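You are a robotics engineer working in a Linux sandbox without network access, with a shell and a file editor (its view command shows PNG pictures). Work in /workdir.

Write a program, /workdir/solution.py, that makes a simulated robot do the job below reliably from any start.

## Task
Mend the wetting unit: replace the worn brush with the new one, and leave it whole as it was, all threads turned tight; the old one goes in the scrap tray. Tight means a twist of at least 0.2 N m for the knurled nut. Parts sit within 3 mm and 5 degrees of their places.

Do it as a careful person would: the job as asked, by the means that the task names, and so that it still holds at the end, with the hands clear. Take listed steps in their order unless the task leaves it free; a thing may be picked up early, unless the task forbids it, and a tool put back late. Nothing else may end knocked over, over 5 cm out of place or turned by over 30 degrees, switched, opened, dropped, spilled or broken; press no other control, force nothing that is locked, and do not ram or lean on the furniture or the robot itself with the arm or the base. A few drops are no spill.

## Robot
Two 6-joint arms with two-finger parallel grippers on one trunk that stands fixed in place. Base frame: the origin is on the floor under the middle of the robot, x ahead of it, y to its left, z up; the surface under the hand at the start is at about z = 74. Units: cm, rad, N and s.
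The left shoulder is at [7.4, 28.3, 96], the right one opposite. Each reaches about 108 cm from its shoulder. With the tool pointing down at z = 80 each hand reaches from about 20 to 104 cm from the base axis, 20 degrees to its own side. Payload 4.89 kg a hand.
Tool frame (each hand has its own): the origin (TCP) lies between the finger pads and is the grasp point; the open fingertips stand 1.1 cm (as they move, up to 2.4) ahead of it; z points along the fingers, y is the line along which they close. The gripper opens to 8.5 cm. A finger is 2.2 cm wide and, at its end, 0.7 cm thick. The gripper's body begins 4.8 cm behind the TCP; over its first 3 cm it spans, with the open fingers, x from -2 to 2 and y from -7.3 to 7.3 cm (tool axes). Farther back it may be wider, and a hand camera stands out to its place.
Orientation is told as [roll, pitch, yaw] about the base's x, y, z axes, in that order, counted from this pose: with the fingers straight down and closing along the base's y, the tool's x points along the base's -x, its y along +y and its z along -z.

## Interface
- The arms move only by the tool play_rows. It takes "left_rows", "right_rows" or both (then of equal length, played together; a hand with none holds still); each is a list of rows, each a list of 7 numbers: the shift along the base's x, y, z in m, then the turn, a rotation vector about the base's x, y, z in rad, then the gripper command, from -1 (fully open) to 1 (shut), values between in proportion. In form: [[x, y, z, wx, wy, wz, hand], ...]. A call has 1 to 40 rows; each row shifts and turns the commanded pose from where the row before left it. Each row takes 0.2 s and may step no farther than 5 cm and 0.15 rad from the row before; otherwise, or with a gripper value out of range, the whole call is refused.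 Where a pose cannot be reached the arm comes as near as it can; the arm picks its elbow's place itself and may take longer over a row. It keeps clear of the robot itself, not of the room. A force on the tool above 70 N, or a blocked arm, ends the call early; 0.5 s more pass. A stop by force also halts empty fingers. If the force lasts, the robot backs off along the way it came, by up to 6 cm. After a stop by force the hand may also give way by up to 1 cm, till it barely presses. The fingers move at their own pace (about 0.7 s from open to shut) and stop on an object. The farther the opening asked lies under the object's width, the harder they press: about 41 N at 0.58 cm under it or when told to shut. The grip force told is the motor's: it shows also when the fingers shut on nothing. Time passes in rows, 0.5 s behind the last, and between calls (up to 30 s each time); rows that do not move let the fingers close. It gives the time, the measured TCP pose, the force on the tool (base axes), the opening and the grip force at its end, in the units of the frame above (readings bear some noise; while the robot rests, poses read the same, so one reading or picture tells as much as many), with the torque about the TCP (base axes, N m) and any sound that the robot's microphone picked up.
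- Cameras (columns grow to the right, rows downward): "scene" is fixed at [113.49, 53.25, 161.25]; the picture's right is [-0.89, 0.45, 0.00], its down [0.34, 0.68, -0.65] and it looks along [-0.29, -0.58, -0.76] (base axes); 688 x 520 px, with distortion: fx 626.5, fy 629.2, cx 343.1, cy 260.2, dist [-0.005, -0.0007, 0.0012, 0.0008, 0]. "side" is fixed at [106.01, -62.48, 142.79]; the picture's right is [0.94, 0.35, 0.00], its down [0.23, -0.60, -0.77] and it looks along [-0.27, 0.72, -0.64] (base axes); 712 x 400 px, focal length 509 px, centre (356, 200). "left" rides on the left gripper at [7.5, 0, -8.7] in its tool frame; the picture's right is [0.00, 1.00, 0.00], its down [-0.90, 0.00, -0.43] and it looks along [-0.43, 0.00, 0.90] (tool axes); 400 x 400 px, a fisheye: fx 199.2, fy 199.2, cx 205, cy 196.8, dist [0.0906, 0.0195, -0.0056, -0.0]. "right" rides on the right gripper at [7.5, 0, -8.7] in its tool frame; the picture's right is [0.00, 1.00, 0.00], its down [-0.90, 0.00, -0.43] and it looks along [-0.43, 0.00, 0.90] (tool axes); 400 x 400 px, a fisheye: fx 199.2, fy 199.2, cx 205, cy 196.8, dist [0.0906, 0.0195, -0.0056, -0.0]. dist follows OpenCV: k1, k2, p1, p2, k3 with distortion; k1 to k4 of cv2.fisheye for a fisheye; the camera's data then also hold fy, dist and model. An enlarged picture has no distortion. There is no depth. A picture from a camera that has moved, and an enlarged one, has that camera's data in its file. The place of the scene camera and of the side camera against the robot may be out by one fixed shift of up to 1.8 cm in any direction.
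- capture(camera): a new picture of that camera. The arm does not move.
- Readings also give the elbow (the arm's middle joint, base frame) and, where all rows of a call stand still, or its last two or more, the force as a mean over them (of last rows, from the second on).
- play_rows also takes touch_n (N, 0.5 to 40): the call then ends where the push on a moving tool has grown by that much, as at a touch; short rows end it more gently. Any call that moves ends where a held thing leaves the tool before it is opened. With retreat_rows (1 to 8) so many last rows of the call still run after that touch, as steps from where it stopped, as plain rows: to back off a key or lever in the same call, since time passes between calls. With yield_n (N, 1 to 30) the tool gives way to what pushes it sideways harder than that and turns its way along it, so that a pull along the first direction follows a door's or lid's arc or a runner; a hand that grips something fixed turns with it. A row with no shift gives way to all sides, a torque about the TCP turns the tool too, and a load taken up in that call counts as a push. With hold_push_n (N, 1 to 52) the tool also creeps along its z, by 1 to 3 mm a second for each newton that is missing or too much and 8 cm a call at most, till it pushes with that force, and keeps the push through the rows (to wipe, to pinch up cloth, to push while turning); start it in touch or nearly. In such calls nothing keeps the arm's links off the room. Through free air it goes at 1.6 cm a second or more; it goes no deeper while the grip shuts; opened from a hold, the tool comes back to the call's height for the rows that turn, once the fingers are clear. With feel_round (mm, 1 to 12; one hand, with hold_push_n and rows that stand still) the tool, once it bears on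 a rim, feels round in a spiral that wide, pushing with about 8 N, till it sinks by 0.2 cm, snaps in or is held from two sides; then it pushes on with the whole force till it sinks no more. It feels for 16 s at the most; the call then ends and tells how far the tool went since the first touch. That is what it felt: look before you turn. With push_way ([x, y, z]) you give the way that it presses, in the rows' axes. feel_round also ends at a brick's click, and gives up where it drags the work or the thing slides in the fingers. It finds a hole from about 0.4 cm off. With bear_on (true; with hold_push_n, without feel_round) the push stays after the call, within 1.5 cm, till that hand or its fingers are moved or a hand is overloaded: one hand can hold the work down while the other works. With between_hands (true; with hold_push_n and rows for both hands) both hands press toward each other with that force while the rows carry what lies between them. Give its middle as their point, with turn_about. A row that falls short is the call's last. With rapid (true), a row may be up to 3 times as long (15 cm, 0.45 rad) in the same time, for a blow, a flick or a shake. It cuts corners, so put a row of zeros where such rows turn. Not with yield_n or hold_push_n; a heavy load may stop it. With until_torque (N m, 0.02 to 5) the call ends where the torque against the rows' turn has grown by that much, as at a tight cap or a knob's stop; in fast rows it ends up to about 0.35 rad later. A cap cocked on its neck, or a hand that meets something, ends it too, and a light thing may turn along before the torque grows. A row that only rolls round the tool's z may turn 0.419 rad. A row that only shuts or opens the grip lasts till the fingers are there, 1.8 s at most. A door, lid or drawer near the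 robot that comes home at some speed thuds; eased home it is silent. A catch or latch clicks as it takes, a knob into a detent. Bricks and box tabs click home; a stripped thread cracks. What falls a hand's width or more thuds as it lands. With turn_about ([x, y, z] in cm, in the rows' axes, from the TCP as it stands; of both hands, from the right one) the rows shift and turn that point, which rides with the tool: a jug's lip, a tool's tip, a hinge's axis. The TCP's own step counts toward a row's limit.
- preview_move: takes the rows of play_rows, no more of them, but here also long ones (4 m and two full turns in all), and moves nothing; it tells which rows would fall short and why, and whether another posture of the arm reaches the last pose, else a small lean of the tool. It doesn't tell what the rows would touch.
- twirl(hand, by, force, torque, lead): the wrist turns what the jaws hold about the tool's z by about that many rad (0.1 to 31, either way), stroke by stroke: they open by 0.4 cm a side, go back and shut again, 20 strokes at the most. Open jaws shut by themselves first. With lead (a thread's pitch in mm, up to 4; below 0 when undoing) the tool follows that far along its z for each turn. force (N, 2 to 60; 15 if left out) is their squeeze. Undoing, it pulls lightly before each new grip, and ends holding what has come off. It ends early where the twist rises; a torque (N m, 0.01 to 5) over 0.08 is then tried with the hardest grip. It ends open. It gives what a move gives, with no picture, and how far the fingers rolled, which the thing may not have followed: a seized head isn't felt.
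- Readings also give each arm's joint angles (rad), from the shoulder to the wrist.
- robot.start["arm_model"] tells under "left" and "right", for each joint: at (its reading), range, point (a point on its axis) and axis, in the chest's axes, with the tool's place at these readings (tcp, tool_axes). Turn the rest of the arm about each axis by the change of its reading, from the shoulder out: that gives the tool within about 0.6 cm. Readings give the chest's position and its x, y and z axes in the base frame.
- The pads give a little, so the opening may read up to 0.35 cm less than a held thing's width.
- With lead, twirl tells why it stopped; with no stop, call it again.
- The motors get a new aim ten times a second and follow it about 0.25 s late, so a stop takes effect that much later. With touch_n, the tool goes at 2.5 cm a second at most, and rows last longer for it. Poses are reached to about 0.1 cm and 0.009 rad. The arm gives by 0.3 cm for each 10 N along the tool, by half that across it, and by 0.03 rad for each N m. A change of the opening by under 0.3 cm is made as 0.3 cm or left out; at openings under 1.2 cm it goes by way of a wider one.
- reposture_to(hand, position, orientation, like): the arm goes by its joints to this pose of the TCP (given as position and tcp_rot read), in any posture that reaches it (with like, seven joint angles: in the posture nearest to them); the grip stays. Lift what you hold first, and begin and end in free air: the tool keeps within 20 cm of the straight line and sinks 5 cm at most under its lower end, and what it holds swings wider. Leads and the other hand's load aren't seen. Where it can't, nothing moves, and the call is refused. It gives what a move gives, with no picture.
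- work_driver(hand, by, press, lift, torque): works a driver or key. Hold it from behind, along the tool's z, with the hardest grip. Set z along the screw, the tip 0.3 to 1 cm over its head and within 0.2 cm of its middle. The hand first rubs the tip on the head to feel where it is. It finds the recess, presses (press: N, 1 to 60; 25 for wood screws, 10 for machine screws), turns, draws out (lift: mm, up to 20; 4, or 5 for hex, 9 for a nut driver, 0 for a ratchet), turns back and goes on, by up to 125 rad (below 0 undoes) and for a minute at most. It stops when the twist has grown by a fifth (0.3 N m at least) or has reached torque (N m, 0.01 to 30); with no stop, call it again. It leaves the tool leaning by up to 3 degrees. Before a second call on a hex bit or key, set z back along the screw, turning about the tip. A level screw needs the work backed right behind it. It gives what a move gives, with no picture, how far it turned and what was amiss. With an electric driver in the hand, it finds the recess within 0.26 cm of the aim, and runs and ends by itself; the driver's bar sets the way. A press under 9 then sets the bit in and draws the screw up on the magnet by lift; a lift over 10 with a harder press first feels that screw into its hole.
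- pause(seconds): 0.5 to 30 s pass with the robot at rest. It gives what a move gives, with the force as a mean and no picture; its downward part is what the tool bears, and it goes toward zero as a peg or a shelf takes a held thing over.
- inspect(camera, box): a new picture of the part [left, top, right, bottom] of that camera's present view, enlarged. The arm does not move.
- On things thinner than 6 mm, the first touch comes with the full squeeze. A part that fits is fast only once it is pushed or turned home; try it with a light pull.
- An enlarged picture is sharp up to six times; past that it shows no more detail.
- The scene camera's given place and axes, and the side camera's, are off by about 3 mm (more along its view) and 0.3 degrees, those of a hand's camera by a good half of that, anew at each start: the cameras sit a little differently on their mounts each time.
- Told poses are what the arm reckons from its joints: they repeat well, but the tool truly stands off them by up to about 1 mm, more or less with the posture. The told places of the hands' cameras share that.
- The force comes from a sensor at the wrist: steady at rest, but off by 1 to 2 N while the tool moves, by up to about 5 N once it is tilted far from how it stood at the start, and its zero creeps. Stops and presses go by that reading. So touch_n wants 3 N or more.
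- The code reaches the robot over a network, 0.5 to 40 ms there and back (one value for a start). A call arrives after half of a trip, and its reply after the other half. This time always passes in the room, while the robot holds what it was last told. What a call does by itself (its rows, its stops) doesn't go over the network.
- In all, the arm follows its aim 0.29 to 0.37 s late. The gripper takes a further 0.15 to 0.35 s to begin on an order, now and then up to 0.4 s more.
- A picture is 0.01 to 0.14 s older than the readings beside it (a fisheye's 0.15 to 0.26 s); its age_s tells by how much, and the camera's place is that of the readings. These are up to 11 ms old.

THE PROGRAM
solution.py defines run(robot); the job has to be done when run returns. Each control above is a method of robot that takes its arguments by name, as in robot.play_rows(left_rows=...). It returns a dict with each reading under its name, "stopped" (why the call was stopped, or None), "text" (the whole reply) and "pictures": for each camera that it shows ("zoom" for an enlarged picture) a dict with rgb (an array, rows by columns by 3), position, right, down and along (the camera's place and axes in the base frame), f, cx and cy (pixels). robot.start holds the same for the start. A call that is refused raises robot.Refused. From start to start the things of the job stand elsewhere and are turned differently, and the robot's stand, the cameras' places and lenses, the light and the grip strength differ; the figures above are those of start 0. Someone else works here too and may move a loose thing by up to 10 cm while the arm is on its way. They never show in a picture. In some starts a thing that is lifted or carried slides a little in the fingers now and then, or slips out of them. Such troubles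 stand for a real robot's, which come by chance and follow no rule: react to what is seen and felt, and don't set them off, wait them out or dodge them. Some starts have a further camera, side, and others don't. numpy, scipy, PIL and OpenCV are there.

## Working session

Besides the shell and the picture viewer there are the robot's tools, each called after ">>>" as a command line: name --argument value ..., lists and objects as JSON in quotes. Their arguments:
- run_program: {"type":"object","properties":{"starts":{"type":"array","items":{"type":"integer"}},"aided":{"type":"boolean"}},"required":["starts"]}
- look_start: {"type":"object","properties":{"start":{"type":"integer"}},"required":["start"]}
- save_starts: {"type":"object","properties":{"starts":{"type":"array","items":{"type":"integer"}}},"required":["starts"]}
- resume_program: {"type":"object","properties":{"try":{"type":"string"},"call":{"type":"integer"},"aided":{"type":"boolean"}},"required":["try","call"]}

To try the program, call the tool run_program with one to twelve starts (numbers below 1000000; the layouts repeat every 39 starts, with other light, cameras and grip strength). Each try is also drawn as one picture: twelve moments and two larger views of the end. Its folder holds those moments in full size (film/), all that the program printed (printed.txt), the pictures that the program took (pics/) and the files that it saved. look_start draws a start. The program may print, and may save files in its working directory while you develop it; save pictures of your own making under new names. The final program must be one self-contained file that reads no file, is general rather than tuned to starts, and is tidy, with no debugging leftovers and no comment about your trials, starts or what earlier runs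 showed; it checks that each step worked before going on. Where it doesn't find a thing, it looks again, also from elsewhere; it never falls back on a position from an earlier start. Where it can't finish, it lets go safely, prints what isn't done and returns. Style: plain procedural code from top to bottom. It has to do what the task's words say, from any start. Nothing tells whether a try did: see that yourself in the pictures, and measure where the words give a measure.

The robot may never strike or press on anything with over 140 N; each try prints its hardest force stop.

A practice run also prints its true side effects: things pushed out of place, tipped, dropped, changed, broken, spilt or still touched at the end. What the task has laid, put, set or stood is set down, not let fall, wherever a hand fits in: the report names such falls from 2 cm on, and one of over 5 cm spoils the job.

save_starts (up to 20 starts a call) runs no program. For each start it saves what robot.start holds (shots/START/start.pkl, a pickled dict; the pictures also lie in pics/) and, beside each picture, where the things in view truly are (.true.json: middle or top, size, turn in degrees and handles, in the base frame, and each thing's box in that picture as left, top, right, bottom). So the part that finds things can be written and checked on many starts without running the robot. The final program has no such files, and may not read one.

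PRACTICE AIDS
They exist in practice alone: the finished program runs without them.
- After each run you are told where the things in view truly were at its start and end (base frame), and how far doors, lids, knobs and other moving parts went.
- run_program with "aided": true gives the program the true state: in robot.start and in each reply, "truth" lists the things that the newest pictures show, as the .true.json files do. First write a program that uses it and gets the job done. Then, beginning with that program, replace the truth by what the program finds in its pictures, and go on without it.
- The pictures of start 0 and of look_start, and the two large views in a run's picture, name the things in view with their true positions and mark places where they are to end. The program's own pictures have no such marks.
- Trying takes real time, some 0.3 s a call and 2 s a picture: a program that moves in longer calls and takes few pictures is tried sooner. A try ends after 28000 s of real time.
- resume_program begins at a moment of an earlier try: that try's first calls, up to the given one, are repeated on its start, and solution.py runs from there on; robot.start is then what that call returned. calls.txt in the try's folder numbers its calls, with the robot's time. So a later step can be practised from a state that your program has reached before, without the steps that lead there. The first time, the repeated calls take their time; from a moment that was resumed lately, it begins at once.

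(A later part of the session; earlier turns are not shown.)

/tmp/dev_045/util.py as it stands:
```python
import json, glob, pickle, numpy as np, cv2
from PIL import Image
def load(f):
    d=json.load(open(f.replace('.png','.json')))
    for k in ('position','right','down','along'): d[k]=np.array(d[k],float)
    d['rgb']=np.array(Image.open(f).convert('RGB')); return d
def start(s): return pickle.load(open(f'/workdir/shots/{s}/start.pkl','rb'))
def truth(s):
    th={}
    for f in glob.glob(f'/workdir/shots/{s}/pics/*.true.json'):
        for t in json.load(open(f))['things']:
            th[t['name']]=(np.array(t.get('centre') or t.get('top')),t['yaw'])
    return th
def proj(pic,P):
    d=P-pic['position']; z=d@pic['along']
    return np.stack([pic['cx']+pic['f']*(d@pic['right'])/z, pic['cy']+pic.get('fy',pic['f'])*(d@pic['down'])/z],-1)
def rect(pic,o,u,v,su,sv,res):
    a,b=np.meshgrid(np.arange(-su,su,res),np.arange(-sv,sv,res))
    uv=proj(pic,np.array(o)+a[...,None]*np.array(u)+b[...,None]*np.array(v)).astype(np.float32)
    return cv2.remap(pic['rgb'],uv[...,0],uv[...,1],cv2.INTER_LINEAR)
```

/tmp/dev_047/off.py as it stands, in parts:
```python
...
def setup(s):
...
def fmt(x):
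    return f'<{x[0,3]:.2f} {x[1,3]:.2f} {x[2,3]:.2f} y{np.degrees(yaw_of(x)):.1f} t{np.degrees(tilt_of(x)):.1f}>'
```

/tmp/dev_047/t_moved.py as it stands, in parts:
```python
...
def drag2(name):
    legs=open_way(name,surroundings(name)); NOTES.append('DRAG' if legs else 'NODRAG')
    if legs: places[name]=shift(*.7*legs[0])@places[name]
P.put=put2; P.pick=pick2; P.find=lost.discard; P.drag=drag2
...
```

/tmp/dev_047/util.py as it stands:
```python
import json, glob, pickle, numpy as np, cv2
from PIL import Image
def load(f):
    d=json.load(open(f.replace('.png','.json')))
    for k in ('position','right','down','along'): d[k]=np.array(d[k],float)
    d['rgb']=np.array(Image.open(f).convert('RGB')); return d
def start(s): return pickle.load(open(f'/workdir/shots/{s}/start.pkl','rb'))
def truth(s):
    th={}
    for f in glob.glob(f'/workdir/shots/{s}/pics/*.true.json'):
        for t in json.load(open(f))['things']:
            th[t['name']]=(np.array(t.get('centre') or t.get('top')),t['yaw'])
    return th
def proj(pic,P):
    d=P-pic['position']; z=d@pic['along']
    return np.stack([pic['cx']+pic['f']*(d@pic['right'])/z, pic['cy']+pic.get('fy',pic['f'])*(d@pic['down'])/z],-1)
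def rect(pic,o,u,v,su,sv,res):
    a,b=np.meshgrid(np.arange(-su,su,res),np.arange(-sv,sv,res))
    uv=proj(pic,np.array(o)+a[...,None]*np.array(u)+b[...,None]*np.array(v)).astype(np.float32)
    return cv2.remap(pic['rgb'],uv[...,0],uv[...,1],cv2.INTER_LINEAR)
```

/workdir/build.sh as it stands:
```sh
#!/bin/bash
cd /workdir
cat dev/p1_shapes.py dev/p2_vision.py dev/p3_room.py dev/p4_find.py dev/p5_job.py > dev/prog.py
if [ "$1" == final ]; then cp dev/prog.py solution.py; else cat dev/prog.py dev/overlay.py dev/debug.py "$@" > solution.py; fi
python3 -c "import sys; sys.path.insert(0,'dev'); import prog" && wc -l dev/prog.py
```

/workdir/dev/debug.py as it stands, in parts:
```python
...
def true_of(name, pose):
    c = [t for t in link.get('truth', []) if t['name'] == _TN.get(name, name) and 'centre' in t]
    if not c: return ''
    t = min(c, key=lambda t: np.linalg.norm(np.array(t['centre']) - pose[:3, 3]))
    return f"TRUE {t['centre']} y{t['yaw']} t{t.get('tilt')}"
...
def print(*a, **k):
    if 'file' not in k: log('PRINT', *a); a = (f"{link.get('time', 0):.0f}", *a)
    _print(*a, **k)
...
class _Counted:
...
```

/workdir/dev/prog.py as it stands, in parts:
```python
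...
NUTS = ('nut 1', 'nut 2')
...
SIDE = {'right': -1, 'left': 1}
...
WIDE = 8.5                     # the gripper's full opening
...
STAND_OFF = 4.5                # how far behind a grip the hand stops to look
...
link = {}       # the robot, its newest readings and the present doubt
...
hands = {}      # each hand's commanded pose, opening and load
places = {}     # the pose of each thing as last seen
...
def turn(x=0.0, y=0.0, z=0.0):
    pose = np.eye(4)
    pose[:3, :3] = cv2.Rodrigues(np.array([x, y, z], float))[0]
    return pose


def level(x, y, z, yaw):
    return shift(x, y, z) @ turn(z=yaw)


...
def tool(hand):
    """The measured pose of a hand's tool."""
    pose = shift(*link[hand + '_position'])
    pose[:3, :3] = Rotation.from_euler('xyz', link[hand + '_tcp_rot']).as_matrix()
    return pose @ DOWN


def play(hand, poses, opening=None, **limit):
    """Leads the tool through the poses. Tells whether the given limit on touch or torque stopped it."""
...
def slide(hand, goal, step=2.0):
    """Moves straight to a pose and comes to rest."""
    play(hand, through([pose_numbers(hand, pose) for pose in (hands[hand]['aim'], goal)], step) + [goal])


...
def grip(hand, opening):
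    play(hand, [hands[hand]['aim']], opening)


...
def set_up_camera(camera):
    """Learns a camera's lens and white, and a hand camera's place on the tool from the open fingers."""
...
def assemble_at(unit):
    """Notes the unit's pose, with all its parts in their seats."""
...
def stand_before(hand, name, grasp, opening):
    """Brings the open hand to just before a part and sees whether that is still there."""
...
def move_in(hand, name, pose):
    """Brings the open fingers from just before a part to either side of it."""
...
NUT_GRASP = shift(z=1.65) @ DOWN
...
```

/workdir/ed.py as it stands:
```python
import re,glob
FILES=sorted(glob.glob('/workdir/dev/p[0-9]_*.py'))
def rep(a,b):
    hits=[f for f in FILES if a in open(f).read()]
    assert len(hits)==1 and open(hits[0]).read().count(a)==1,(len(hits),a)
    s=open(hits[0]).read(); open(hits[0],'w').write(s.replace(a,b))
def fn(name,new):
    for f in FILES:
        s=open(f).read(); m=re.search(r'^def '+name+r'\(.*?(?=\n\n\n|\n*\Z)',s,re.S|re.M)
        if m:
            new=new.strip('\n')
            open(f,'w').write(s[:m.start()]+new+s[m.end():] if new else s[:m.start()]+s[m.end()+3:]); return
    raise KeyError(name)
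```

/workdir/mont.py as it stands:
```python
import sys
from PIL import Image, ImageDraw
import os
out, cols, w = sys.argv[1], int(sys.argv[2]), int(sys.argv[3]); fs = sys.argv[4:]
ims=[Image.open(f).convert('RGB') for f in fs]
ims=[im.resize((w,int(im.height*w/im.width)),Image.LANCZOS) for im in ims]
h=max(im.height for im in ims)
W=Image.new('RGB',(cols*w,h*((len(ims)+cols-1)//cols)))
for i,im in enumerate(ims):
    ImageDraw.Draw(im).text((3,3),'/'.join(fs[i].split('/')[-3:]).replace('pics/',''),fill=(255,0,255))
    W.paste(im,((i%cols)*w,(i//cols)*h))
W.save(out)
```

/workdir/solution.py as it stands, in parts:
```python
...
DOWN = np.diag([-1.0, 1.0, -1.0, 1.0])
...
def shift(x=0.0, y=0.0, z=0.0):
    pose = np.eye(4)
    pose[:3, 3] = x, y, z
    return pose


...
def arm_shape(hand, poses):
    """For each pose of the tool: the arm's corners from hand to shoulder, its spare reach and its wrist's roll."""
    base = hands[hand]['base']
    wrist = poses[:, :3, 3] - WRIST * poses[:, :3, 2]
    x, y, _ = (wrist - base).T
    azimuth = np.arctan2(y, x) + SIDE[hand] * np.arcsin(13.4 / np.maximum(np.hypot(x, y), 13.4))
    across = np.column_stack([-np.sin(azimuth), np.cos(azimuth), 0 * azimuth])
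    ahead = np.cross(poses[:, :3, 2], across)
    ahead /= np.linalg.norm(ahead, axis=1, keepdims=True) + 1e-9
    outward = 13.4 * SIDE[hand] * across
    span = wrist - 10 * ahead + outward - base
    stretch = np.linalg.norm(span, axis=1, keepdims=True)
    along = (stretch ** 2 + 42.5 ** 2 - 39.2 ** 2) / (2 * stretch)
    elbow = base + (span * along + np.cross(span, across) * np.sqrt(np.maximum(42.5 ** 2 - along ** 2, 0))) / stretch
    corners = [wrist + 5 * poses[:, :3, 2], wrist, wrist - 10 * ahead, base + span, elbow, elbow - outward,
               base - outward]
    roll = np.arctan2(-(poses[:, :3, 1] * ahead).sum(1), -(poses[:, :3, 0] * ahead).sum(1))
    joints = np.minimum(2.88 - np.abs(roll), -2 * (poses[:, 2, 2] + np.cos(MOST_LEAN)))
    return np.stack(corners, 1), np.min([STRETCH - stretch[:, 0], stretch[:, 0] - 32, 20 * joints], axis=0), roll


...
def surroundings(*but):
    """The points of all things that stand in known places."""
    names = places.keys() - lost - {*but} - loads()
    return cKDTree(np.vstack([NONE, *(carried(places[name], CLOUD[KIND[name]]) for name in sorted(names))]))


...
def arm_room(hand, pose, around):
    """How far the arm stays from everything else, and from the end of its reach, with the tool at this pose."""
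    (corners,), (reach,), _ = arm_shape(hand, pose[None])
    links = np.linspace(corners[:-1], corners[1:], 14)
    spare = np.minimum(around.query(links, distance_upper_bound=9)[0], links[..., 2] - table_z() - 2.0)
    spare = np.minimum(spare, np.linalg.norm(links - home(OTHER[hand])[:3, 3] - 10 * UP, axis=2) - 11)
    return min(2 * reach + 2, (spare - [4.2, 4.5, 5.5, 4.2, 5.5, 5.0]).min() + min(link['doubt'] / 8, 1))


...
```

```bash
cd /workdir && awk '$1>20 && $1<75' runs/052_start34/log.txt | cut -c1-200 | head -30; ls runs/052_start34/film runs/052_start34/*.pkl | grep -v fit | tr '\n' ' '; grep -n -i "blocked\|stopped" runs/052_start14/log.txt runs/052_start19/log.txt | head; python - <<'EOF'
import sys,pickle,glob; sys.path.insert(0,'/workdir/dev')
from off import *
for r in ('34','14'):
    st=pickle.load(open(sorted(glob.glob(f'/workdir/runs/052_start{r}/state*.pkl'))[0],'rb')); print(fmt(st[2]['leaflet']))
EOF
```

```text
  23.7    fit#5 measure_unit both nuts 0.74 <84.04 -0.09 79.13 y89.9 t0.0> d [-0.08  0.09  0.06] TRUE [84.0, 0.0, 77.5] y90.0 t0
  28.2    fit#6 measure_unit both nuts 0.80 <83.78 -1.66 79.12 y90.5 t0.0> d [-0.03  0.03  0.  ] TRUE [84.0, 0.0, 77.5] y90.0 t0
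  28.2    fit#7 measure_unit both nuts 0.82 <84.68 0.96 79.12 y89.9 t0.0> d [-0.01  0.01  0.  ] TRUE [84.0, 0.0, 77.5] y90.0 t0
  28.2    spot_from_afar @31 new brush scene {pic}
  28.2      fit#11 level new brush 0.68 <97.09 -4.43 74.87 y-9.1 t0.0> d [-0.52 -1.03 -0.4 ] TRUE [96.7, -4.3, 76.3] y-9.0 t0
  28.2     -> True 
  28.2    spot_from_afar @32 tray scene {pic}
  28.2      fit#15 level tray 0.61 <81.56 20.88 75.47 y-60.5 t0.0> d [0.34 0.18 0.2 ] 
  28.2     -> True 
  28.2   -> None cpu 9.7
  44.3  play travel right <94.61 -5.19 82.88 y137.9 t47.2> F [-1.5, 0.5, 0.3] M [-0.02, -0.12, -0.17] w 0.0  
  51.3  play feel right <94.67 -5.21 79.88 y137.9 t47.2> F [-0.6, 1.3, 0.1] M [-0.1, -0.07, -0.18] w 0.0  
  52.5  play push right <94.65 -5.20 79.77 y137.9 t47.2> F [-1.0, 1.0, 0.4] M [-0.08, -0.08, -0.18] w 0.0  
  61.3  TROUBLE in play stopped in row 38 (right hand): the arm was blocked (upper arm on something outside); the commanded pose is now the measured one
  61.3  play feel right <101.13 -8.23 81.48 y137.8 t47.7> F [-0.2, 1.9, 0.1] M [-0.13, -0.01, -0.19] w 0.0  the arm was blocked (upp 
  61.3  PRINT Trouble: stopped in row 38 (right hand): the arm was blocked (upper arm on something outside); the commanded pose is now the measured one
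  62.1  play grip right <101.14 -8.25 81.48 y137.8 t47.6> F [-0.4, 1.7, 0.4] M [-0.14, 0.0, -0.19] w 0.0  
  63.9  play free_hand right <99.11 -10.34 84.16 y137.8 t47.7> F [-0.1, 1.3, 0.1] M [-0.09, -0.02, -0.15] w 0.0  
  63.9  find @39 new brush
  69.4    spot_from_near @41 new brush left [100.25   1.03  75.27]
runs/052_start34/state0039.pkl runs/052_start34/state0048.pkl runs/052_start34/state0054.pkl runs/052_start34/state0069.pkl runs/052_start34/state0084.pkl runs/052_start34/state0092.pkl runs/052_start34/state0098.pkl runs/052_start34/state0103.pkl  runs/052_start34/film: 00_0s.png 01_8s.png 02_24s.png 03_51s.png 04_69s.png 05_95s.png 06_105s.png 07_135s.png 08_155s.png 09_211s.png 10_241s.png 11_274s.png <53.89 1.31 73.97 y74.8 t0.0>
<48.63 -5.93 73.95 y70.6 t0.0>
```

View /workdir/runs/052_start34/film.png

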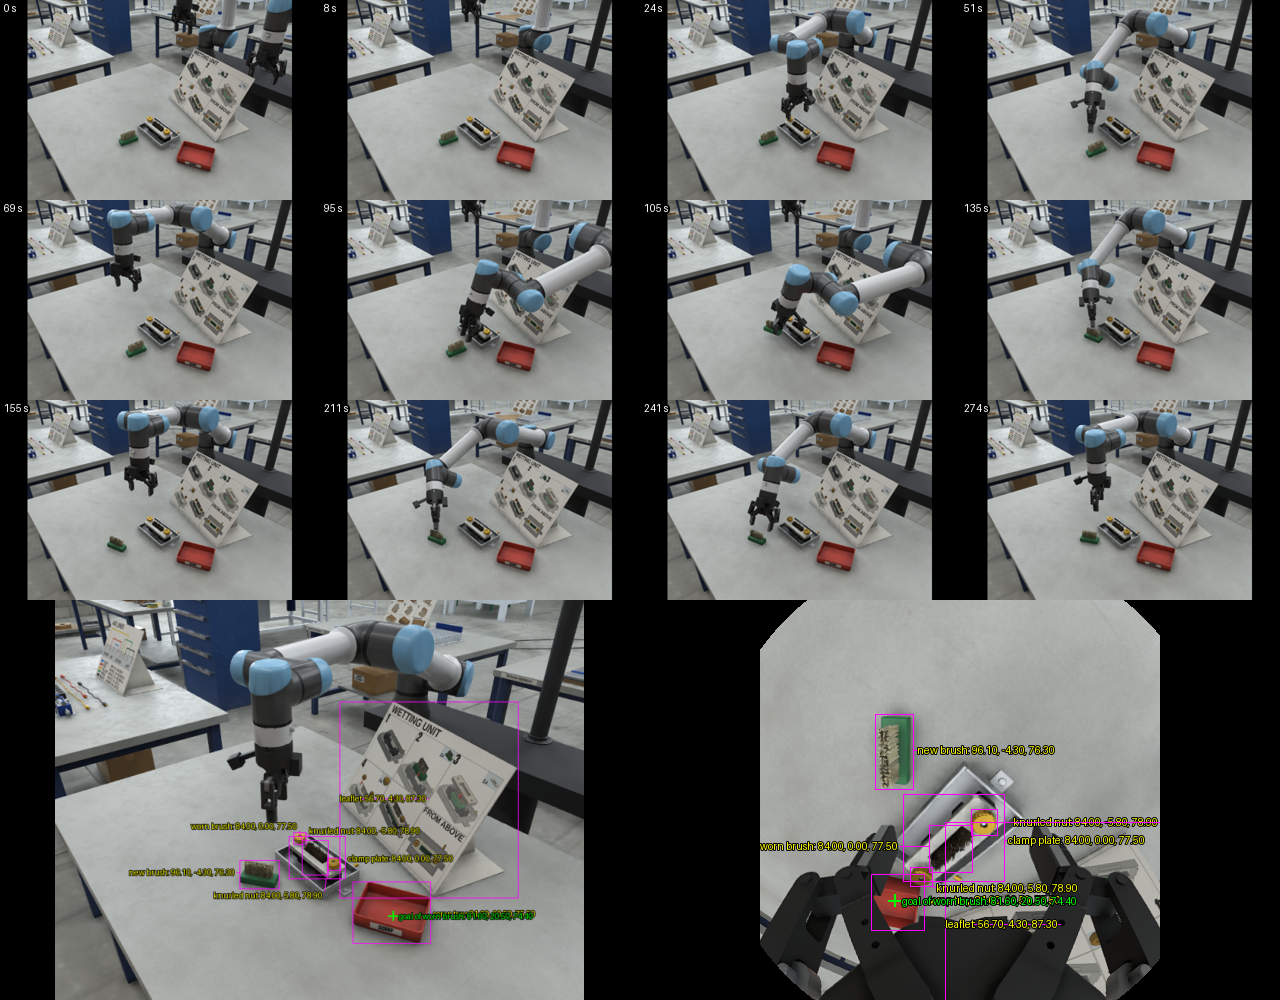

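```bash
cd /workdir && cat > dev/x7.py <<'EOF'
import numpy as np
def run(robot):
    s = robot.start
    print({k: s[k] for k in ('right_position', 'right_tcp_rot', 'right_elbow', 'right_joint angles', 'chest position')})
    for cam in ('scene', 'side'):
        r = robot.capture(camera=cam); p = r['pictures'][cam]
        l = (np.array([46, -22, 102.]) - p['position']) @ np.array([p['right'], p['down'], p['along']]).T
        u, v = p['cx'] + p['f'] * l[0] / l[2], p['cy'] + p['f'] * l[1] / l[2]
        h, w = p['rgb'].shape[:2]
        robot.inspect(camera=cam, box=[int(max(u - 110, 0)), int(max(v - 80, 0)), int(min(u + 110, w)), int(min(v + 80, h))])
    print([t for t in r['truth'] if t['name'] == 'leaflet'])
EOF
cp dev/x7.py solution.py; sed -n 33,39p runs/052_start34/calls.txt
```

```text
33 32.5 s inspect
34 44.3 s play_rows
35 51.3 s play_rows
36 52.5 s play_rows
37 61.3 s play_rows
38 62.1 s play_rows
39 63.9 s play_rows
```

>>> resume_program --try "052_start34" --call 37 --aided true

```text
start 34: the program ran to its end; ended at 61 s after 4 calls; force stops 0; side effects: none; picture: runs/053_start34/film.png
truly, at the start (base frame, cm): new brush middle [96.7, -4.3, 76.3], turned -9.0 degrees; clamp plate middle [84.0, 0.0, 77.5], turned 90.0 degrees; knurled nut middle [84.0, -5.8, 78.9], turned 90.0 degrees; knurled nut middle [84.0, 5.8, 78.9], turned 90.0 degrees; worn brush middle [84.0, 0.0, 77.5], turned 90.0 degrees; scrap tray top [81.6, 20.5, 74.4], turned 120.0 degrees; leaflet middle [54.2, 1.2, 87.3], turned 77.0 degrees; scrap tray middle [81.6, 20.5, 75.5], turned 120.0 degrees
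truly, at the end (base frame, cm): new brush middle [97.8, 3.2, 76.3], turned -8.0 degrees; clamp plate middle [84.0, 0.0, 77.5], turned 90.0 degrees; knurled nut middle [84.0, -5.8, 78.9], turned 90.0 degrees; knurled nut middle [84.0, 5.8, 78.9], turned 90.0 degrees; worn brush middle [84.0, 0.0, 77.5], turned 90.0 degrees; scrap tray top [81.6, 20.5, 74.4], turned 120.0 degrees; scrap tray middle [81.6, 20.5, 75.5], turned 120.0 degrees
{'right_position': [101.14, -8.24, 81.48], 'right_tcp_rot': [-0.833, 0.008, 2.405], 'right_elbow': [46.7, -37.8, 107.5], 'right_joint angles': [0.086, 1.297, 0.0, 0.695, 2.672, 1.047, -2.135], 'chest position': [-0.01, 0.01, 96.0]}
[]
```

```bash
cd /workdir && cp /tmp/final_047.py solution.py; python mont.py /tmp/m.png 2 700 $(ls -d runs/* | tail -1)/pics/*zoom.png
```

```text
(no output)
```

View /tmp/m.png

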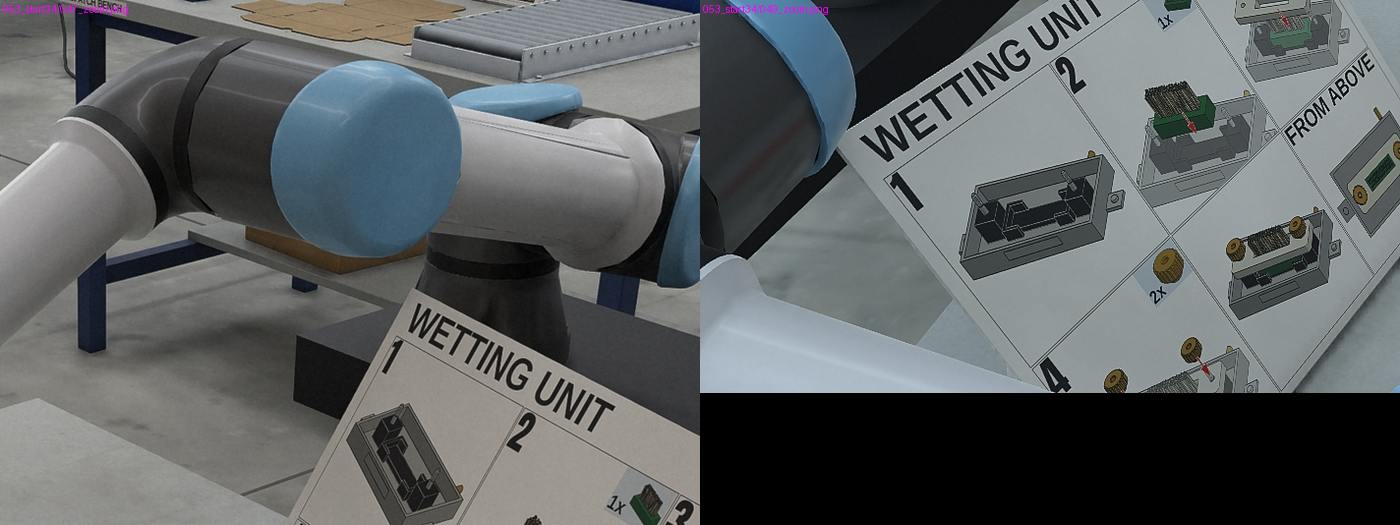

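```bash
cd /workdir && cat > dev/t_el.py <<'EOF'
import sys; sys.path.insert(0,'/workdir/dev')
from off import *
setup(34); around=surroundings('new brush')
R=Rotation.from_euler('xyz',[-0.833,0.008,2.405]).as_matrix()
for k in (0,.3,.5,.6,.7,.79,1):
    p=shift(94.65+8.6*k,-5.2-2.8*k,79.77); p[:3,:3]=R; p=p@DOWN
    c,r,_=arm_shape('right',p[None]); print(k,c[0,4].round(1),r.round(1),round(float(arm_room('right',p,around)),1),end=' | ')
print()
EOF
python dev/t_el.py; cat > /tmp/e.py <<'EOF'
import sys; sys.path.insert(0,'/workdir')
from ed import *
rep('''base + span, elbow, elbow - outward,
               base - outward]''','''base + span, elbow, elbow - 1.3 * outward,
               base - 1.3 * outward]''')
rep('''[4.2, 4.5, 5.5, 4.2, 5.5, 5.0]''','''[4.2, 4.5, 5.5, 4.2, 7.0, 7.0]''')
EOF
python /tmp/e.py && ./build.sh final && cp /tmp/final_047.py solution.py; python dev/t_el.py; timeout 400 python dev/t_far.py
```

```text
0 [ 44.9 -36.9 112.2] [2.7] 7.3 | 0.3 [ 45.8 -37.3 110.1] [2.7] 7.3 | 0.5 [ 46.4 -37.6 108.4] [2.7] 3.0 | 0.6 [ 46.7 -37.8 107.5] [2.7] 2.5 | 0.7 [ 47.  -37.9 106.6] [2.7] 2.0 | 0.79 [ 47.2 -38.1 105.6] [2.7] 1.6 | 1 [ 47.8 -38.4 102.9] [1.9] 1.0 | 
1652 dev/prog.py
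0 [ 44.9 -36.9 112.2] [2.7] 7.3 | 0.3 [ 45.8 -37.3 110.1] [2.7] 1.0 | 0.5 [ 46.4 -37.6 108.4] [2.7] -0.6 | 0.6 [ 46.7 -37.8 107.5] [2.7] -1.4 | 0.7 [ 47.  -37.9 106.6] [2.7] -2.3 | 0.79 [ 47.2 -38.1 105.6] [2.7] -3.1 | 1 [ 47.8 -38.4 102.9] [1.9] -4.7 | 
[ 5.98 42.   96.01]
1110 37
0 <102.80 -18.30 74.90 y49.0 t0.0> 104 (13.0, 'right', -2.5, 0.6, 0.4)
0 <102.34 -15.36 74.90 y49.0 t0.0> 103 (13.0, 'right', -2.5, 0.6, 0.4)
14 <105.50 1.90 74.90 y-111.0 t0.0> 106 (-2.1, 'left', 2.5, 0.9, 0.2)
14 <105.04 4.84 74.90 y-111.0 t0.0> 105 (-1.9, 'left', 2.5, 0.9, 0.4)
14 <103.69 7.48 74.90 y-111.0 t0.0> 104 (1.0, 'left', 2.5, 0.75, -0.0)
14 <98.94 -7.14 74.90 y-111.0 t0.0> 99 (13.0, 'right', 2.5, 0.6, 0.2)
14 <101.58 -5.79 74.90 y-111.0 t0.0> 102 (0.4, 'right', 2.5, 0.75, -0.2)
14 <103.69 -3.68 74.90 y-111.0 t0.0> 104 (-0.9, 'left', 2.5, 0.9, 0.2)
14 <105.04 -1.04 74.90 y-111.0 t0.0> 105 (-0.9, 'left', 2.5, 0.9, 0.2)
14 <102.50 1.90 74.90 y-111.0 t0.0> 103 (0.1, 'left', 2.5, 0.75, -0.0)
14 <102.18 3.91 74.90 y-111.0 t0.0> 102 (1.4, 'left', 2.5, 0.75, -0.0)
14 <101.26 5.72 74.90 y-111.0 t0.0> 101 (10.2, 'left', 2.5, 0.75, -0.2)
14 <98.01 -4.28 74.90 y-111.0 t0.0> 98 (13.0, 'right', 2.5, 0.6, 0.2)
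14 <99.82 -3.36 74.90 y-111.0 t0.0> 100 (1.5, 'right', 2.5, 0.75, -0.2)
14 <101.26 -1.92 74.90 y-111.0 t0.0> 101 (-0.1, 'left', 2.5, 0.75, -0.0)
14 <102.18 -0.11 74.90 y-111.0 t0.0> 102 (-0.4, 'left', 2.5, 0.75, -0.0)
17 <98.40 -11.90 74.90 y-23.0 t0.0> 99 (13.0, 'right', -2.5, 0.6, -0.2)
17 <97.94 -8.96 74.90 y-23.0 t0.0> 98 (13.0, 'right', -2.5, 0.6, -0.0)
19 <104.50 -7.50 74.90 y-169.0 t0.0> 105 (2.3, 'left', 2.5, 0.9, -0.2)
19 <104.04 -4.56 74.90 y-169.0 t0.0> 104 (3.7, 'left', 2.5, 0.75, -0.0)
19 <102.69 -1.92 74.90 y-169.0 t0.0> 103 (8.5, 'left', 2.5, 0.75, -0.0)
19 <102.69 -13.08 74.90 y-169.0 t0.0> 104 (1.9, 'right', 2.5, 0.45, 0.2)
19 <104.04 -10.44 74.90 y-169.0 t0.0> 105 (0.5, 'right', 2.5, 0.6, 0.2)
19 <101.50 -7.50 74.90 y-169.0 t0.0> 102 (5.1, 'left', 2.5, 0.75, -0.2)
19 <101.18 -5.49 74.90 y-169.0 t0.0> 101 (7.6, 'left', 2.5, 0.75, -0.2)
19 <100.26 -3.68 74.90 y-169.0 t0.0> 100 (10.2, 'left', 2.5, 0.75, -0.2)
19 <101.18 -9.51 74.90 y-169.0 t0.0> 102 (3.7, 'left', 2.5, 0.75, -0.2)
34 <105.74 -1.36 74.90 y-9.0 t0.0> 106 (0.1, 'left', -2.5, 0.9, -0.0)
34 <104.39 1.28 74.90 y-9.0 t0.0> 104 (2.1, 'left', -2.5, 0.9, -0.0)
34 <102.28 3.39 74.90 y-9.0 t0.0> 102 (10.7, 'left', -2.5, 0.75, -0.4)
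34 <104.39 -9.88 74.90 y-9.0 t0.0> 105 (1.3, 'right', -2.5, 0.75, -0.0)
34 <105.74 -7.24 74.90 y-9.0 t0.0> 106 (-1.5, 'right', -2.5, 0.75, -0.0)
34 <103.20 -4.30 74.90 y-9.0 t0.0> 103 (0.8, 'left', -2.5, 0.9, -0.2)
34 <102.88 -2.29 74.90 y-9.0 t0.0> 103 (2.1, 'left', -2.5, 0.75, -0.2)
34 <101.96 -0.48 74.90 y-9.0 t0.0> 102 (9.7, 'left', -2.5, 0.75, -0.4)
34 <101.96 -8.12 74.90 y-9.0 t0.0> 102 (13.0, 'right', -2.5, 0.6, 0.2)
34 <102.88 -6.31 74.90 y-9.0 t0.0> 103 (1.6, 'right', -2.5, 0.75, -0.0)
```

```bash
cd /workdir && sed -i "s/^    if legs: places\[name\]=shift(\*.7\*legs\[0\])@places\[name\]$/&\n    return bool(legs)\ndef rake2(name):\n    best=min(ways_to_rake(name),key=lambda o:o[0],default=None); NOTES.append('RAKEDRAG' if best else 'NORAKEDRAG')\n    if best: c,h,touch,way=best; travel(h,shift(z=2)@touch,0.0); places[name]=shift(*.85*way)@places[name]; hands[h]['aim']=shift(*way+3*UP)@touch\nP.rake=rake2/" dev/t_moved.py && export OMP_NUM_THREADS=1 OPENBLAS_NUM_THREADS=1 && timeout 200 python dev/t_plan.py "[(s,0) for s in [*range(25),*range(26,39),64]]" | cut -c1-140; timeout 370 python dev/t_moved.py "[(s,k) for k in (31,33) for s in [*range(25),*range(26,39),64]]" | cut -c1-260
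```

```text
0,0 ok n8 cpu4 new b:rw3.0t10r0c3
1,0 ok n8 cpu8 worn :lw3.0t50r0c7
11,0 ok n9 cpu5 
12,0 ok n8 cpu5 new b:rw3.0t0r0c9
13,0 ok n8 cpu5 worn :lw3.0t10r0c3
14,0 ok n9 cpu5 new b:lw7.8t30r0c21
17,0 ok n8 cpu5 new b:rw3.0t10r0c3
18,0 ok n8 cpu5 worn :rw3.0t10r0c3
19,0 ok n8 cpu7 worn :lw3.0t10r0c3 new b:rw3.0t10r0c10
22,0 ok n8 cpu5 new b:rw3.0t0r0c9
27,0 ok n8 cpu12 worn :lw3.0t30r0c3 new b:rw3.0t10r0c3
28,0 ok n9 cpu5 
29,0 ok n8 cpu6 new b:rw3.0t10r0c3
31,0 ok n9 cpu6 worn :lw3.0t10r0c3
32,0 ok n9 cpu6 
34,0 ok n9 cpu6 new b:rw3.0t20r0c10 new b:rw3.0t10r0c3
39
5 31 ok 1 {'no hand can carry the plate from where it lies'} ['DRAG'] ['<74.00 -10.00 77.50 y90.0 t0.0>'] cpu22
20 31 ok 1 {'no hand can carry the plate from where it lies'} ['DRAG'] ['<74.00 -10.00 77.50 y90.0 t0.0>'] cpu19
19 31 ok 2 {'no hand can carry the new brush from where it lies'} ['NODRAG', 'RAKEDRAG', 'NODRAG', 'RAKEDRAG'] ['<84.00 -5.00 76.10 y-90.0 t0.0>'] cpu44
34 31 ok 1 {'no hand can carry the new brush from where it lies'} ['NODRAG', 'RAKEDRAG'] ['<84.00 0.00 76.10 y90.0 t0.0>'] cpu27
19 33 ok 1 {'no hand can carry the new brush from where it lies'} ['NODRAG', 'RAKEDRAG'] ['<84.00 -5.00 76.10 y90.0 t0.0>'] cpu23
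32 33 ok 2 {'the right hand finds no clear way'} [] [] cpu45
78 78
```

```bash
cd /workdir && ./build.sh final && awk 'length>120' solution.py | wc -l && grep -n "open(\|truth\|pickle" solution.py; diff /tmp/final_047.py solution.py; cp solution.py /tmp/final_054.py
```

```text
1652 dev/prog.py
0
533,534c533,534
<     corners = [wrist + 5 * poses[:, :3, 2], wrist, wrist - 10 * ahead, base + span, elbow, elbow - outward,
<                base - outward]
---
>     corners = [wrist + 5 * poses[:, :3, 2], wrist, wrist - 10 * ahead, base + span, elbow, elbow - 1.3 * outward,
>                base - 1.3 * outward]
578c578
<     return min(2 * reach + 2, (spare - [4.2, 4.5, 5.5, 4.2, 5.5, 5.0]).min() + min(link['doubt'] / 8, 1))
---
>     return min(2 * reach + 2, (spare - [4.2, 4.5, 5.5, 4.2, 7.0, 7.0]).min() + min(link['doubt'] / 8, 1))
1323a1324
>     Tells whether there was room for that.
1328c1329
<         return
---
>         return False
1341c1342
<         return
---
>         return False
1348a1350,1379
>     return True
> 
> 
> def ways_to_rake(name):
>     """Each (cost, hand, pose, shift) by which the shut fingers, leant out onto a part's top, can draw it nearer."""
>     around, points = surroundings(name), carried(places[name], CLOUD[KIND[name]])
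>     tops = points[points[:, 2] > points[:, 2].max() - 0.2]
>     offsets = 0.75 * (RANDOM.choice(tops, 600) - tops.mean(0))
>     for hand, spin, offset in itertools.product(hands, (-np.pi / 2, np.pi / 2), offsets):
>         aim, lean = tops.mean(0) + offset, RANDOM.uniform(0.4, MOST_LEAN)
>         outward = level(*aim, np.arctan2(*(aim - hands[hand]['base'])[1::-1]) + RANDOM.uniform(-0.9, 0.9))
>         touch = outward @ turn(y=-lean) @ level(1.0, 0, tip_ahead(0), spin) @ DOWN
>         way = -RANDOM.uniform(2, 5) * outward[:3, 0]
>         poses = np.array([shift(*step) @ touch for step in (2 * UP, NONE, way)])
>         spare = min(*arm_shape(hand, poses)[1] + 0.3, *(room(hand, pose, 0, around) for pose in poses))
>         if spare > 0.1 and gap(SOLID[KIND[name]], shift(*way + 0.9 * UP) @ places[name], around) > 0.8:
>             cost = np.linalg.norm(offset) - np.linalg.norm(way) + 3 * lean - 5 * min(spare, 2.5)
>             yield cost, hand, touch, way
> 
> 
> def rake(name):
>     """Draws a part that lies too far out for any grip toward the robot, if a hand can reach it."""
>     best = min(ways_to_rake(name), key=lambda option: option[0], default=None)
>     if best:
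>         _, hand, touch, way = best
>         travel(hand, shift(z=2) @ touch, 0.0)
>         if feel(hand, hands[hand]['aim'], -UP * 3.0, 0.1, 4):
>             slide(hand, shift(z=-0.1) @ hands[hand]['aim'])
>         feel(hand, hands[hand]['aim'], way, 0.2, 15)
>         slide(hand, shift(z=3) @ hands[hand]['aim'])
1356c1387,1388
<             drag(name)
---
>             if not drag(name):
>                 rake(name)
```

>>> run_program --starts '[365,370,385,351,368,378,352,383,363,373,404,356]'

```text
start 365: the program ran to its end; ended at 713 s after 303 calls; force stops 0; side effects: none; picture: runs/054_start365/film.png
truly, at the start (base frame, cm): new brush middle [96.0, 1.9, 76.3], turned -111.0 degrees; clamp plate middle [79.0, 0.0, 77.5], turned 90.0 degrees; knurled nut middle [79.0, -5.8, 78.9], turned 90.0 degrees; knurled nut middle [79.0, 5.8, 78.9], turned 90.0 degrees; worn brush middle [79.0, 0.0, 77.5], turned 90.0 degrees; scrap tray top [93.4, 16.8, 74.4], turned 107.0 degrees; leaflet middle [48.7, -5.3, 87.3], turned 73.0 degrees
truly, at the end (base frame, cm): new brush middle [79.0, 0.0, 77.5], turned -89.0 degrees; clamp plate middle [79.0, 0.0, 77.5], turned 90.0 degrees; knurled nut middle [79.0, -5.8, 78.9], turned -119.0 degrees; knurled nut middle [79.0, 5.8, 78.9], turned -131.0 degrees; worn brush middle [93.6, 17.8, 76.7], turned 93.0 degrees; scrap tray top [93.4, 16.8, 74.4], turned 107.0 degrees
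The nut 1 is tight at 0.47 N m.
The nut 2 is tight at 0.47 N m.
The wetting unit is mended.

start 370: the program ran to its end; ended at 725 s after 307 calls; force stops 0; side effects: none; picture: runs/054_start370/film.png
truly, at the start (base frame, cm): new brush middle [95.0, -7.5, 76.3], turned -169.0 degrees; clamp plate middle [84.0, -5.0, 77.5], turned 90.0 degrees; knurled nut middle [84.0, -10.8, 78.9], turned 90.0 degrees; knurled nut middle [84.0, 0.8, 78.9], turned 90.0 degrees; worn brush middle [84.0, -5.0, 77.5], turned 90.0 degrees; scrap tray top [86.7, 19.8, 74.4], turned 84.0 degrees; leaflet middle [62.6, -17.7, 87.3], turned 81.0 degrees; scrap tray middle [86.7, 19.8, 75.5], turned 84.0 degrees
truly, at the end (base frame, cm): new brush middle [84.0, -5.0, 77.5], turned -89.0 degrees; clamp plate middle [84.0, -5.0, 77.5], turned 90.0 degrees; knurled nut middle [84.0, -10.8, 78.9], turned -117.0 degrees; knurled nut middle [84.0, 0.8, 78.9], turned -107.0 degrees; worn brush middle [86.8, 20.2, 76.7], turned 84.0 degrees; scrap tray top [86.7, 19.8, 74.4], turned 84.0 degrees; leaflet middle [62.6, -17.7, 87.3], turned 81.0 degrees
Trouble: a brush is not in its place
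The nut 1 is tight at 0.43 N m.
The nut 2 is tight at 0.36 N m.
The wetting unit is mended.

start 385: the program ran to its end; ended at 729 s after 310 calls; force stops 0; side effects: none; picture: runs/054_start385/film.png
truly, at the start (base frame, cm): new brush middle [96.7, -4.3, 76.3], turned -9.0 degrees; clamp plate middle [84.0, 0.0, 77.5], turned 90.0 degrees; knurled nut middle [84.0, -5.8, 78.9], turned 90.0 degrees; knurled nut middle [84.0, 5.8, 78.9], turned 90.0 degrees; worn brush middle [84.0, 0.0, 77.5], turned 90.0 degrees; scrap tray top [81.6, 20.5, 74.4], turned 120.0 degrees; leaflet middle [54.2, 1.2, 87.3], turned 77.0 degrees; scrap tray middle [81.6, 20.5, 75.5], turned 120.0 degrees
truly, at the end (base frame, cm): new brush middle [84.0, 0.0, 77.5], turned 91.0 degrees; clamp plate middle [84.0, 0.0, 77.5], turned 90.0 degrees; knurled nut middle [84.0, -5.8, 78.9], turned -118.0 degrees; knurled nut middle [84.0, 5.8, 78.9], turned -122.0 degrees; worn brush middle [81.7, 20.8, 76.7], turned 89.0 degrees; scrap tray top [81.6, 20.5, 74.4], turned 120.0 degrees
The nut 1 is tight at 0.39 N m.
The nut 2 is tight at 0.40 N m.
The wetting unit is mended.

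start 351: the program ran to its end; ended at 743 s after 320 calls; force stops 0; side effects: none; picture: runs/054_start351/film.png
truly, at the start (base frame, cm): new brush middle [93.3, -18.3, 76.3], turned 49.0 degrees; clamp plate middle [79.0, 0.0, 77.5], turned 90.0 degrees; knurled nut middle [79.0, -5.8, 78.9], turned 90.0 degrees; knurled nut middle [79.0, 5.8, 78.9], turned 90.0 degrees; worn brush middle [79.0, 0.0, 77.5], turned 90.0 degrees; scrap tray top [93.2, 18.6, 74.4], turned 69.0 degrees; leaflet middle [49.7, -7.6, 87.3], turned 89.0 degrees
truly, at the end (base frame, cm): new brush middle [78.9, -0.1, 77.5], turned 90.0 degrees; clamp plate middle [79.0, 0.1, 77.5], turned 90.0 degrees; knurled nut middle [79.0, -5.8, 78.9], turned -115.0 degrees; knurled nut middle [79.0, 5.8, 78.9], turned -116.0 degrees; worn brush middle [93.7, 18.8, 76.7], turned 84.0 degrees; scrap tray top [93.2, 18.6, 74.4], turned 69.0 degrees
Trouble: the fingers did not get the plate
The nut 1 is tight at 0.37 N m.
The nut 2 is tight at 0.36 N m.
The wetting unit is mended.

start 368: the program ran to its end; ended at 687 s after 285 calls; force stops 0; side effects: none; picture: runs/054_start368/film.png
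truly, at the start (base frame, cm): new brush middle [88.9, -11.9, 76.3], turned -23.0 degrees; clamp plate middle [74.0, -5.0, 77.5], turned 90.0 degrees; knurled nut middle [74.0, -10.8, 78.9], turned 90.0 degrees; knurled nut middle [74.0, 0.8, 78.9], turned 90.0 degrees; worn brush middle [74.0, -5.0, 77.5], turned 90.0 degrees; scrap tray top [81.3, 22.6, 74.4], turned 80.0 degrees; leaflet middle [44.3, -2.6, 87.3], turned 73.0 degrees; scrap tray middle [81.3, 22.6, 75.5], turned 80.0 degrees
truly, at the end (base frame, cm): new brush middle [74.0, -5.1, 77.5], turned -89.0 degrees; clamp plate middle [74.0, -4.9, 77.5], turned 90.0 degrees; knurled nut middle [74.0, -10.8, 78.9], turned -116.0 degrees; knurled nut middle [74.0, 0.8, 78.9], turned -114.0 degrees; worn brush middle [81.4, 22.5, 76.7], turned 95.0 degrees; scrap tray top [81.3, 22.6, 74.4], turned 80.0 degrees
Trouble: the tray is not where it seemed to be
The nut 1 is tight at 0.40 N m.
The nut 2 is tight at 0.41 N m.
The wetting unit is mended.

start 378: the program ran to its end; ended at 713 s after 300 calls; force stops 0; side effects: none; picture: runs/054_start378/film.png
truly, at the start (base frame, cm): new brush middle [96.0, -25.0, 76.3], turned -103.0 degrees; clamp plate middle [84.0, -10.0, 77.5], turned 90.0 degrees; knurled nut middle [84.0, -15.8, 78.9], turned 90.0 degrees; knurled nut middle [84.0, -4.2, 78.9], turned 90.0 degrees; worn brush middle [84.0, -10.0, 77.5], turned 90.0 degrees; scrap tray top [98.8, 4.1, 74.4], turned 65.0 degrees; leaflet middle [54.9, -0.1, 87.3], turned 72.0 degrees
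truly, at the end (base frame, cm): new brush middle [84.0, -10.0, 77.5], turned -89.0 degrees; clamp plate middle [84.0, -9.9, 77.5], turned 90.0 degrees; knurled nut middle [84.0, -15.8, 78.9], turned -120.0 degrees; knurled nut middle [84.0, -4.2, 78.9], turned -109.0 degrees; worn brush middle [98.7, 4.1, 76.7], turned 155.0 degrees; scrap tray top [98.8, 4.1, 74.4], turned 65.0 degrees
Trouble: the worn brush does not go all the way down
The nut 1 is tight at 0.36 N m.
The nut 2 is tight at 0.36 N m.
The wetting unit is mended.

start 352: the program ran to its end; ended at 720 s after 299 calls; force stops 0; side effects: none; picture: runs/054_start352/film.png
truly, at the start (base frame, cm): new brush middle [92.0, -34.1, 76.3], turned -102.0 degrees; clamp plate middle [89.0, -15.0, 77.5], turned 90.0 degrees; knurled nut middle [89.0, -20.8, 78.9], turned 90.0 degrees; knurled nut middle [89.0, -9.2, 78.9], turned 90.0 degrees; worn brush middle [89.0, -15.0, 77.5], turned 90.0 degrees; scrap tray top [104.0, 2.1, 74.4], turned 95.0 degrees; leaflet middle [66.6, -20.4, 87.3], turned 101.0 degrees
truly, at the end (base frame, cm): new brush middle [89.0, -15.1, 77.5], turned -90.0 degrees; clamp plate middle [89.0, -14.9, 77.5], turned 90.0 degrees; knurled nut middle [89.0, -20.8, 78.9], turned -88.0 degrees; knurled nut middle [89.0, -9.2, 78.9], turned -118.0 degrees; worn brush middle [104.6, 2.7, 76.7], turned 122.0 degrees; scrap tray top [104.0, 2.1, 74.4], turned 95.0 degrees; leaflet middle [66.6, -20.4, 87.3], turned 101.0 degrees
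The nut 1 is tight at 0.36 N m.
The nut 2 is tight at 0.36 N m.
The wetting unit is mended.

start 383: the program ran to its end; ended at 720 s after 322 calls; force stops 0; side effects: none; picture: runs/054_start383/film.png
truly, at the start (base frame, cm): new brush middle [89.5, -23.3, 76.3], turned 46.0 degrees; clamp plate middle [79.0, 5.0, 77.5], turned 90.0 degrees; knurled nut middle [79.0, -0.8, 78.9], turned 90.0 degrees; knurled nut middle [79.0, 10.8, 78.9], turned 90.0 degrees; worn brush middle [79.0, 5.0, 77.5], turned 90.0 degrees; scrap tray top [92.3, 20.8, 74.4], turned 129.0 degrees; leaflet middle [54.9, 14.4, 87.3], turned 102.0 degrees
truly, at the end (base frame, cm): new brush middle [79.0, 5.0, 77.5], turned 90.0 degrees; clamp plate middle [79.0, 5.1, 77.5], turned 90.0 degrees; knurled nut middle [79.0, -0.8, 78.9], turned -117.0 degrees; knurled nut middle [79.0, 10.8, 78.9], turned -121.0 degrees; worn brush middle [91.9, 21.7, 76.7], turned 84.0 degrees; scrap tray top [92.3, 20.8, 74.4], turned 129.0 degrees; leaflet middle [54.9, 14.4, 87.3], turned 102.0 degrees
Trouble: the wetting unit is not where it seemed to be
The nut 1 is tight at 0.43 N m.
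The nut 2 is tight at 0.38 N m.
The wetting unit is mended.

start 363: the program ran to its end; ended at 676 s after 287 calls; force stops 0; side effects: none; picture: runs/054_start363/film.png
truly, at the start (base frame, cm): new brush middle [79.3, -3.1, 76.3], turned 102.0 degrees; clamp plate middle [69.0, -10.0, 77.5], turned 90.0 degrees; knurled nut middle [69.0, -15.8, 78.9], turned 90.0 degrees; knurled nut middle [69.0, -4.2, 78.9], turned 90.0 degrees; worn brush middle [69.0, -10.0, 77.5], turned 90.0 degrees; scrap tray top [62.8, 15.7, 74.4], turned 57.0 degrees; leaflet middle [37.8, 0.3, 87.3], turned 82.0 degrees; scrap tray middle [62.8, 15.7, 75.5], turned 57.0 degrees
truly, at the end (base frame, cm): new brush middle [68.9, -10.0, 77.5], turned 90.0 degrees; clamp plate middle [69.0, -10.0, 77.5], turned 90.0 degrees; knurled nut middle [69.0, -15.8, 78.9], turned -119.0 degrees; knurled nut middle [69.0, -4.2, 78.9], turned -106.0 degrees; worn brush middle [62.8, 15.7, 76.7], turned 87.0 degrees; scrap tray top [62.8, 15.7, 74.4], turned 57.0 degrees
Trouble: the tray is not where it seemed to be
The nut 1 is tight at 0.40 N m.
The nut 2 is tight at 0.41 N m.
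The wetting unit is mended.

start 373: the program ran to its end; ended at 746 s after 308 calls; force stops 0; side effects: none; picture: runs/054_start373/film.png
truly, at the start (base frame, cm): new brush middle [69.9, -4.6, 76.3], turned 75.0 degrees; clamp plate middle [79.0, -10.0, 77.5], turned 90.0 degrees; knurled nut middle [79.0, -15.8, 78.9], turned 90.0 degrees; knurled nut middle [79.0, -4.2, 78.9], turned 90.0 degrees; worn brush middle [79.0, -10.0, 77.5], turned 90.0 degrees; scrap tray top [86.0, 9.7, 74.4], turned 89.0 degrees; leaflet middle [49.5, -0.4, 87.3], turned 82.0 degrees
truly, at the end (base frame, cm): new brush middle [79.0, -10.0, 77.5], turned 91.0 degrees; clamp plate middle [79.0, -9.9, 77.5], turned 90.0 degrees; knurled nut middle [79.0, -15.8, 78.9], turned -111.0 degrees; knurled nut middle [79.0, -4.2, 78.9], turned -115.0 degrees; worn brush middle [86.1, 9.9, 76.7], turned 89.0 degrees; scrap tray top [86.0, 9.7, 74.4], turned 89.0 degrees
Trouble: the nut 1 slipped from the fingers
The nut 1 is tight at 0.40 N m.
The nut 2 is tight at 0.39 N m.
The wetting unit is mended.

start 404: the program ran to its end; ended at 720 s after 302 calls; force stops 0; side effects: none; picture: runs/054_start404/film.png
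truly, at the start (base frame, cm): new brush middle [96.0, 1.9, 76.3], turned -111.0 degrees; clamp plate middle [79.0, 0.0, 77.5], turned 90.0 degrees; knurled nut middle [79.0, -5.8, 78.9], turned 90.0 degrees; knurled nut middle [79.0, 5.8, 78.9], turned 90.0 degrees; worn brush middle [79.0, 0.0, 77.5], turned 90.0 degrees; scrap tray top [93.4, 16.8, 74.4], turned 107.0 degrees; leaflet middle [48.7, -5.3, 87.3], turned 73.0 degrees
truly, at the end (base frame, cm): new brush middle [78.9, -0.1, 77.5], turned -90.0 degrees; clamp plate middle [79.1, 0.0, 77.5], turned 90.0 degrees; knurled nut middle [79.0, -5.8, 78.9], turned -119.0 degrees; knurled nut middle [79.0, 5.8, 78.9], turned -113.0 degrees; worn brush middle [93.3, 17.8, 76.7], turned 93.0 degrees; scrap tray top [93.4, 16.8, 74.4], turned 107.0 degrees
The nut 1 is tight at 0.41 N m.
The nut 2 is tight at 0.38 N m.
The wetting unit is mended.

start 356: the program ran to its end; ended at 667 s after 289 calls; force stops 0; side effects: none; picture: runs/054_start356/film.png
truly, at the start (base frame, cm): new brush middle [65.4, -22.2, 76.3], turned -124.0 degrees; clamp plate middle [74.0, -10.0, 77.5], turned 90.0 degrees; knurled nut middle [74.0, -15.8, 78.9], turned 90.0 degrees; knurled nut middle [74.0, -4.2, 78.9], turned 90.0 degrees; worn brush middle [74.0, -10.0, 77.5], turned 90.0 degrees; scrap tray top [70.6, 12.1, 74.4], turned 70.0 degrees; leaflet middle [46.9, -0.5, 87.3], turned 95.0 degrees; scrap tray middle [70.6, 12.1, 75.5], turned 70.0 degrees
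truly, at the end (base frame, cm): new brush middle [74.0, -10.0, 77.5], turned -89.0 degrees; clamp plate middle [74.0, -9.9, 77.5], turned 90.0 degrees; knurled nut middle [74.0, -15.8, 78.9], turned -118.0 degrees; knurled nut middle [74.0, -4.2, 78.9], turned -120.0 degrees; worn brush middle [70.5, 12.4, 76.7], turned 85.0 degrees; scrap tray top [70.6, 12.1, 74.4], turned 70.0 degrees
The nut 1 is tight at 0.36 N m.
The nut 2 is tight at 0.45 N m.
The wetting unit is mended.
```

```bash
cd /workdir && cat > dev/x8.py <<'EOF'

def run(robot):
    link.update(robot.start, robot=_Counted(robot), doubt=0.0)
    for hand in SIDE:
        hands[hand] = {'base': np.array(link['chest position']) + [6, 42 * SIDE[hand], 0], 'aim': tool(hand), 'opening': WIDE, 'load': None}
    set_up_camera('right')
    assemble_at(level(89, -15, 74, np.pi / 2)); places['new brush'] = places['worn brush']
    places['tray'] = level(104, 2.1, 75.5, np.radians(95)); places['leaflet'] = level(66.6, -20.4, 74, np.radians(101))
    h = 'right'
    for n in NUTS:
        stand_before(h, n, NUT_GRASP, 3.6); move_in(h, n, places[n] @ NUT_GRASP)
        zero = link[h + '_moment'][2]; grip(h, 0.0); out = []
        for i in range(14):
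            link.update(robot.capture(camera=h)); m = link[h + '_moment'][2] - zero
            out.append(f"{m:.2f}@{true_of(n, places[n]).split(' y')[-1]}")
            if m > 0.42: break
            play(h, [hands[h]['aim'] @ turn(z=0.025)] * 2)
        print(n, out); grip(h, 3.4); slide(h, shift(z=STAND_OFF) @ hands[h]['aim'])
EOF
./build.sh dev/x8.py; python - <<'EOF'
from PIL import Image, ImageDraw
import glob
fs=sorted(glob.glob('/workdir/runs/054_start*/film.png')); W=Image.new('RGB',(4*480,3*360))
for i,f in enumerate(fs):
    im=Image.open(sorted(glob.glob(f[:-4]+'/*.png'))[-1]).convert('RGB').resize((480,360)); ImageDraw.Draw(im).text((4,4),f.split('/')[-2],fill=(255,0,255)); W.paste(im,(i%4*480,i//4*360))
W.save('/tmp/m.png')
EOF
```

```text
1652 dev/prog.py
```

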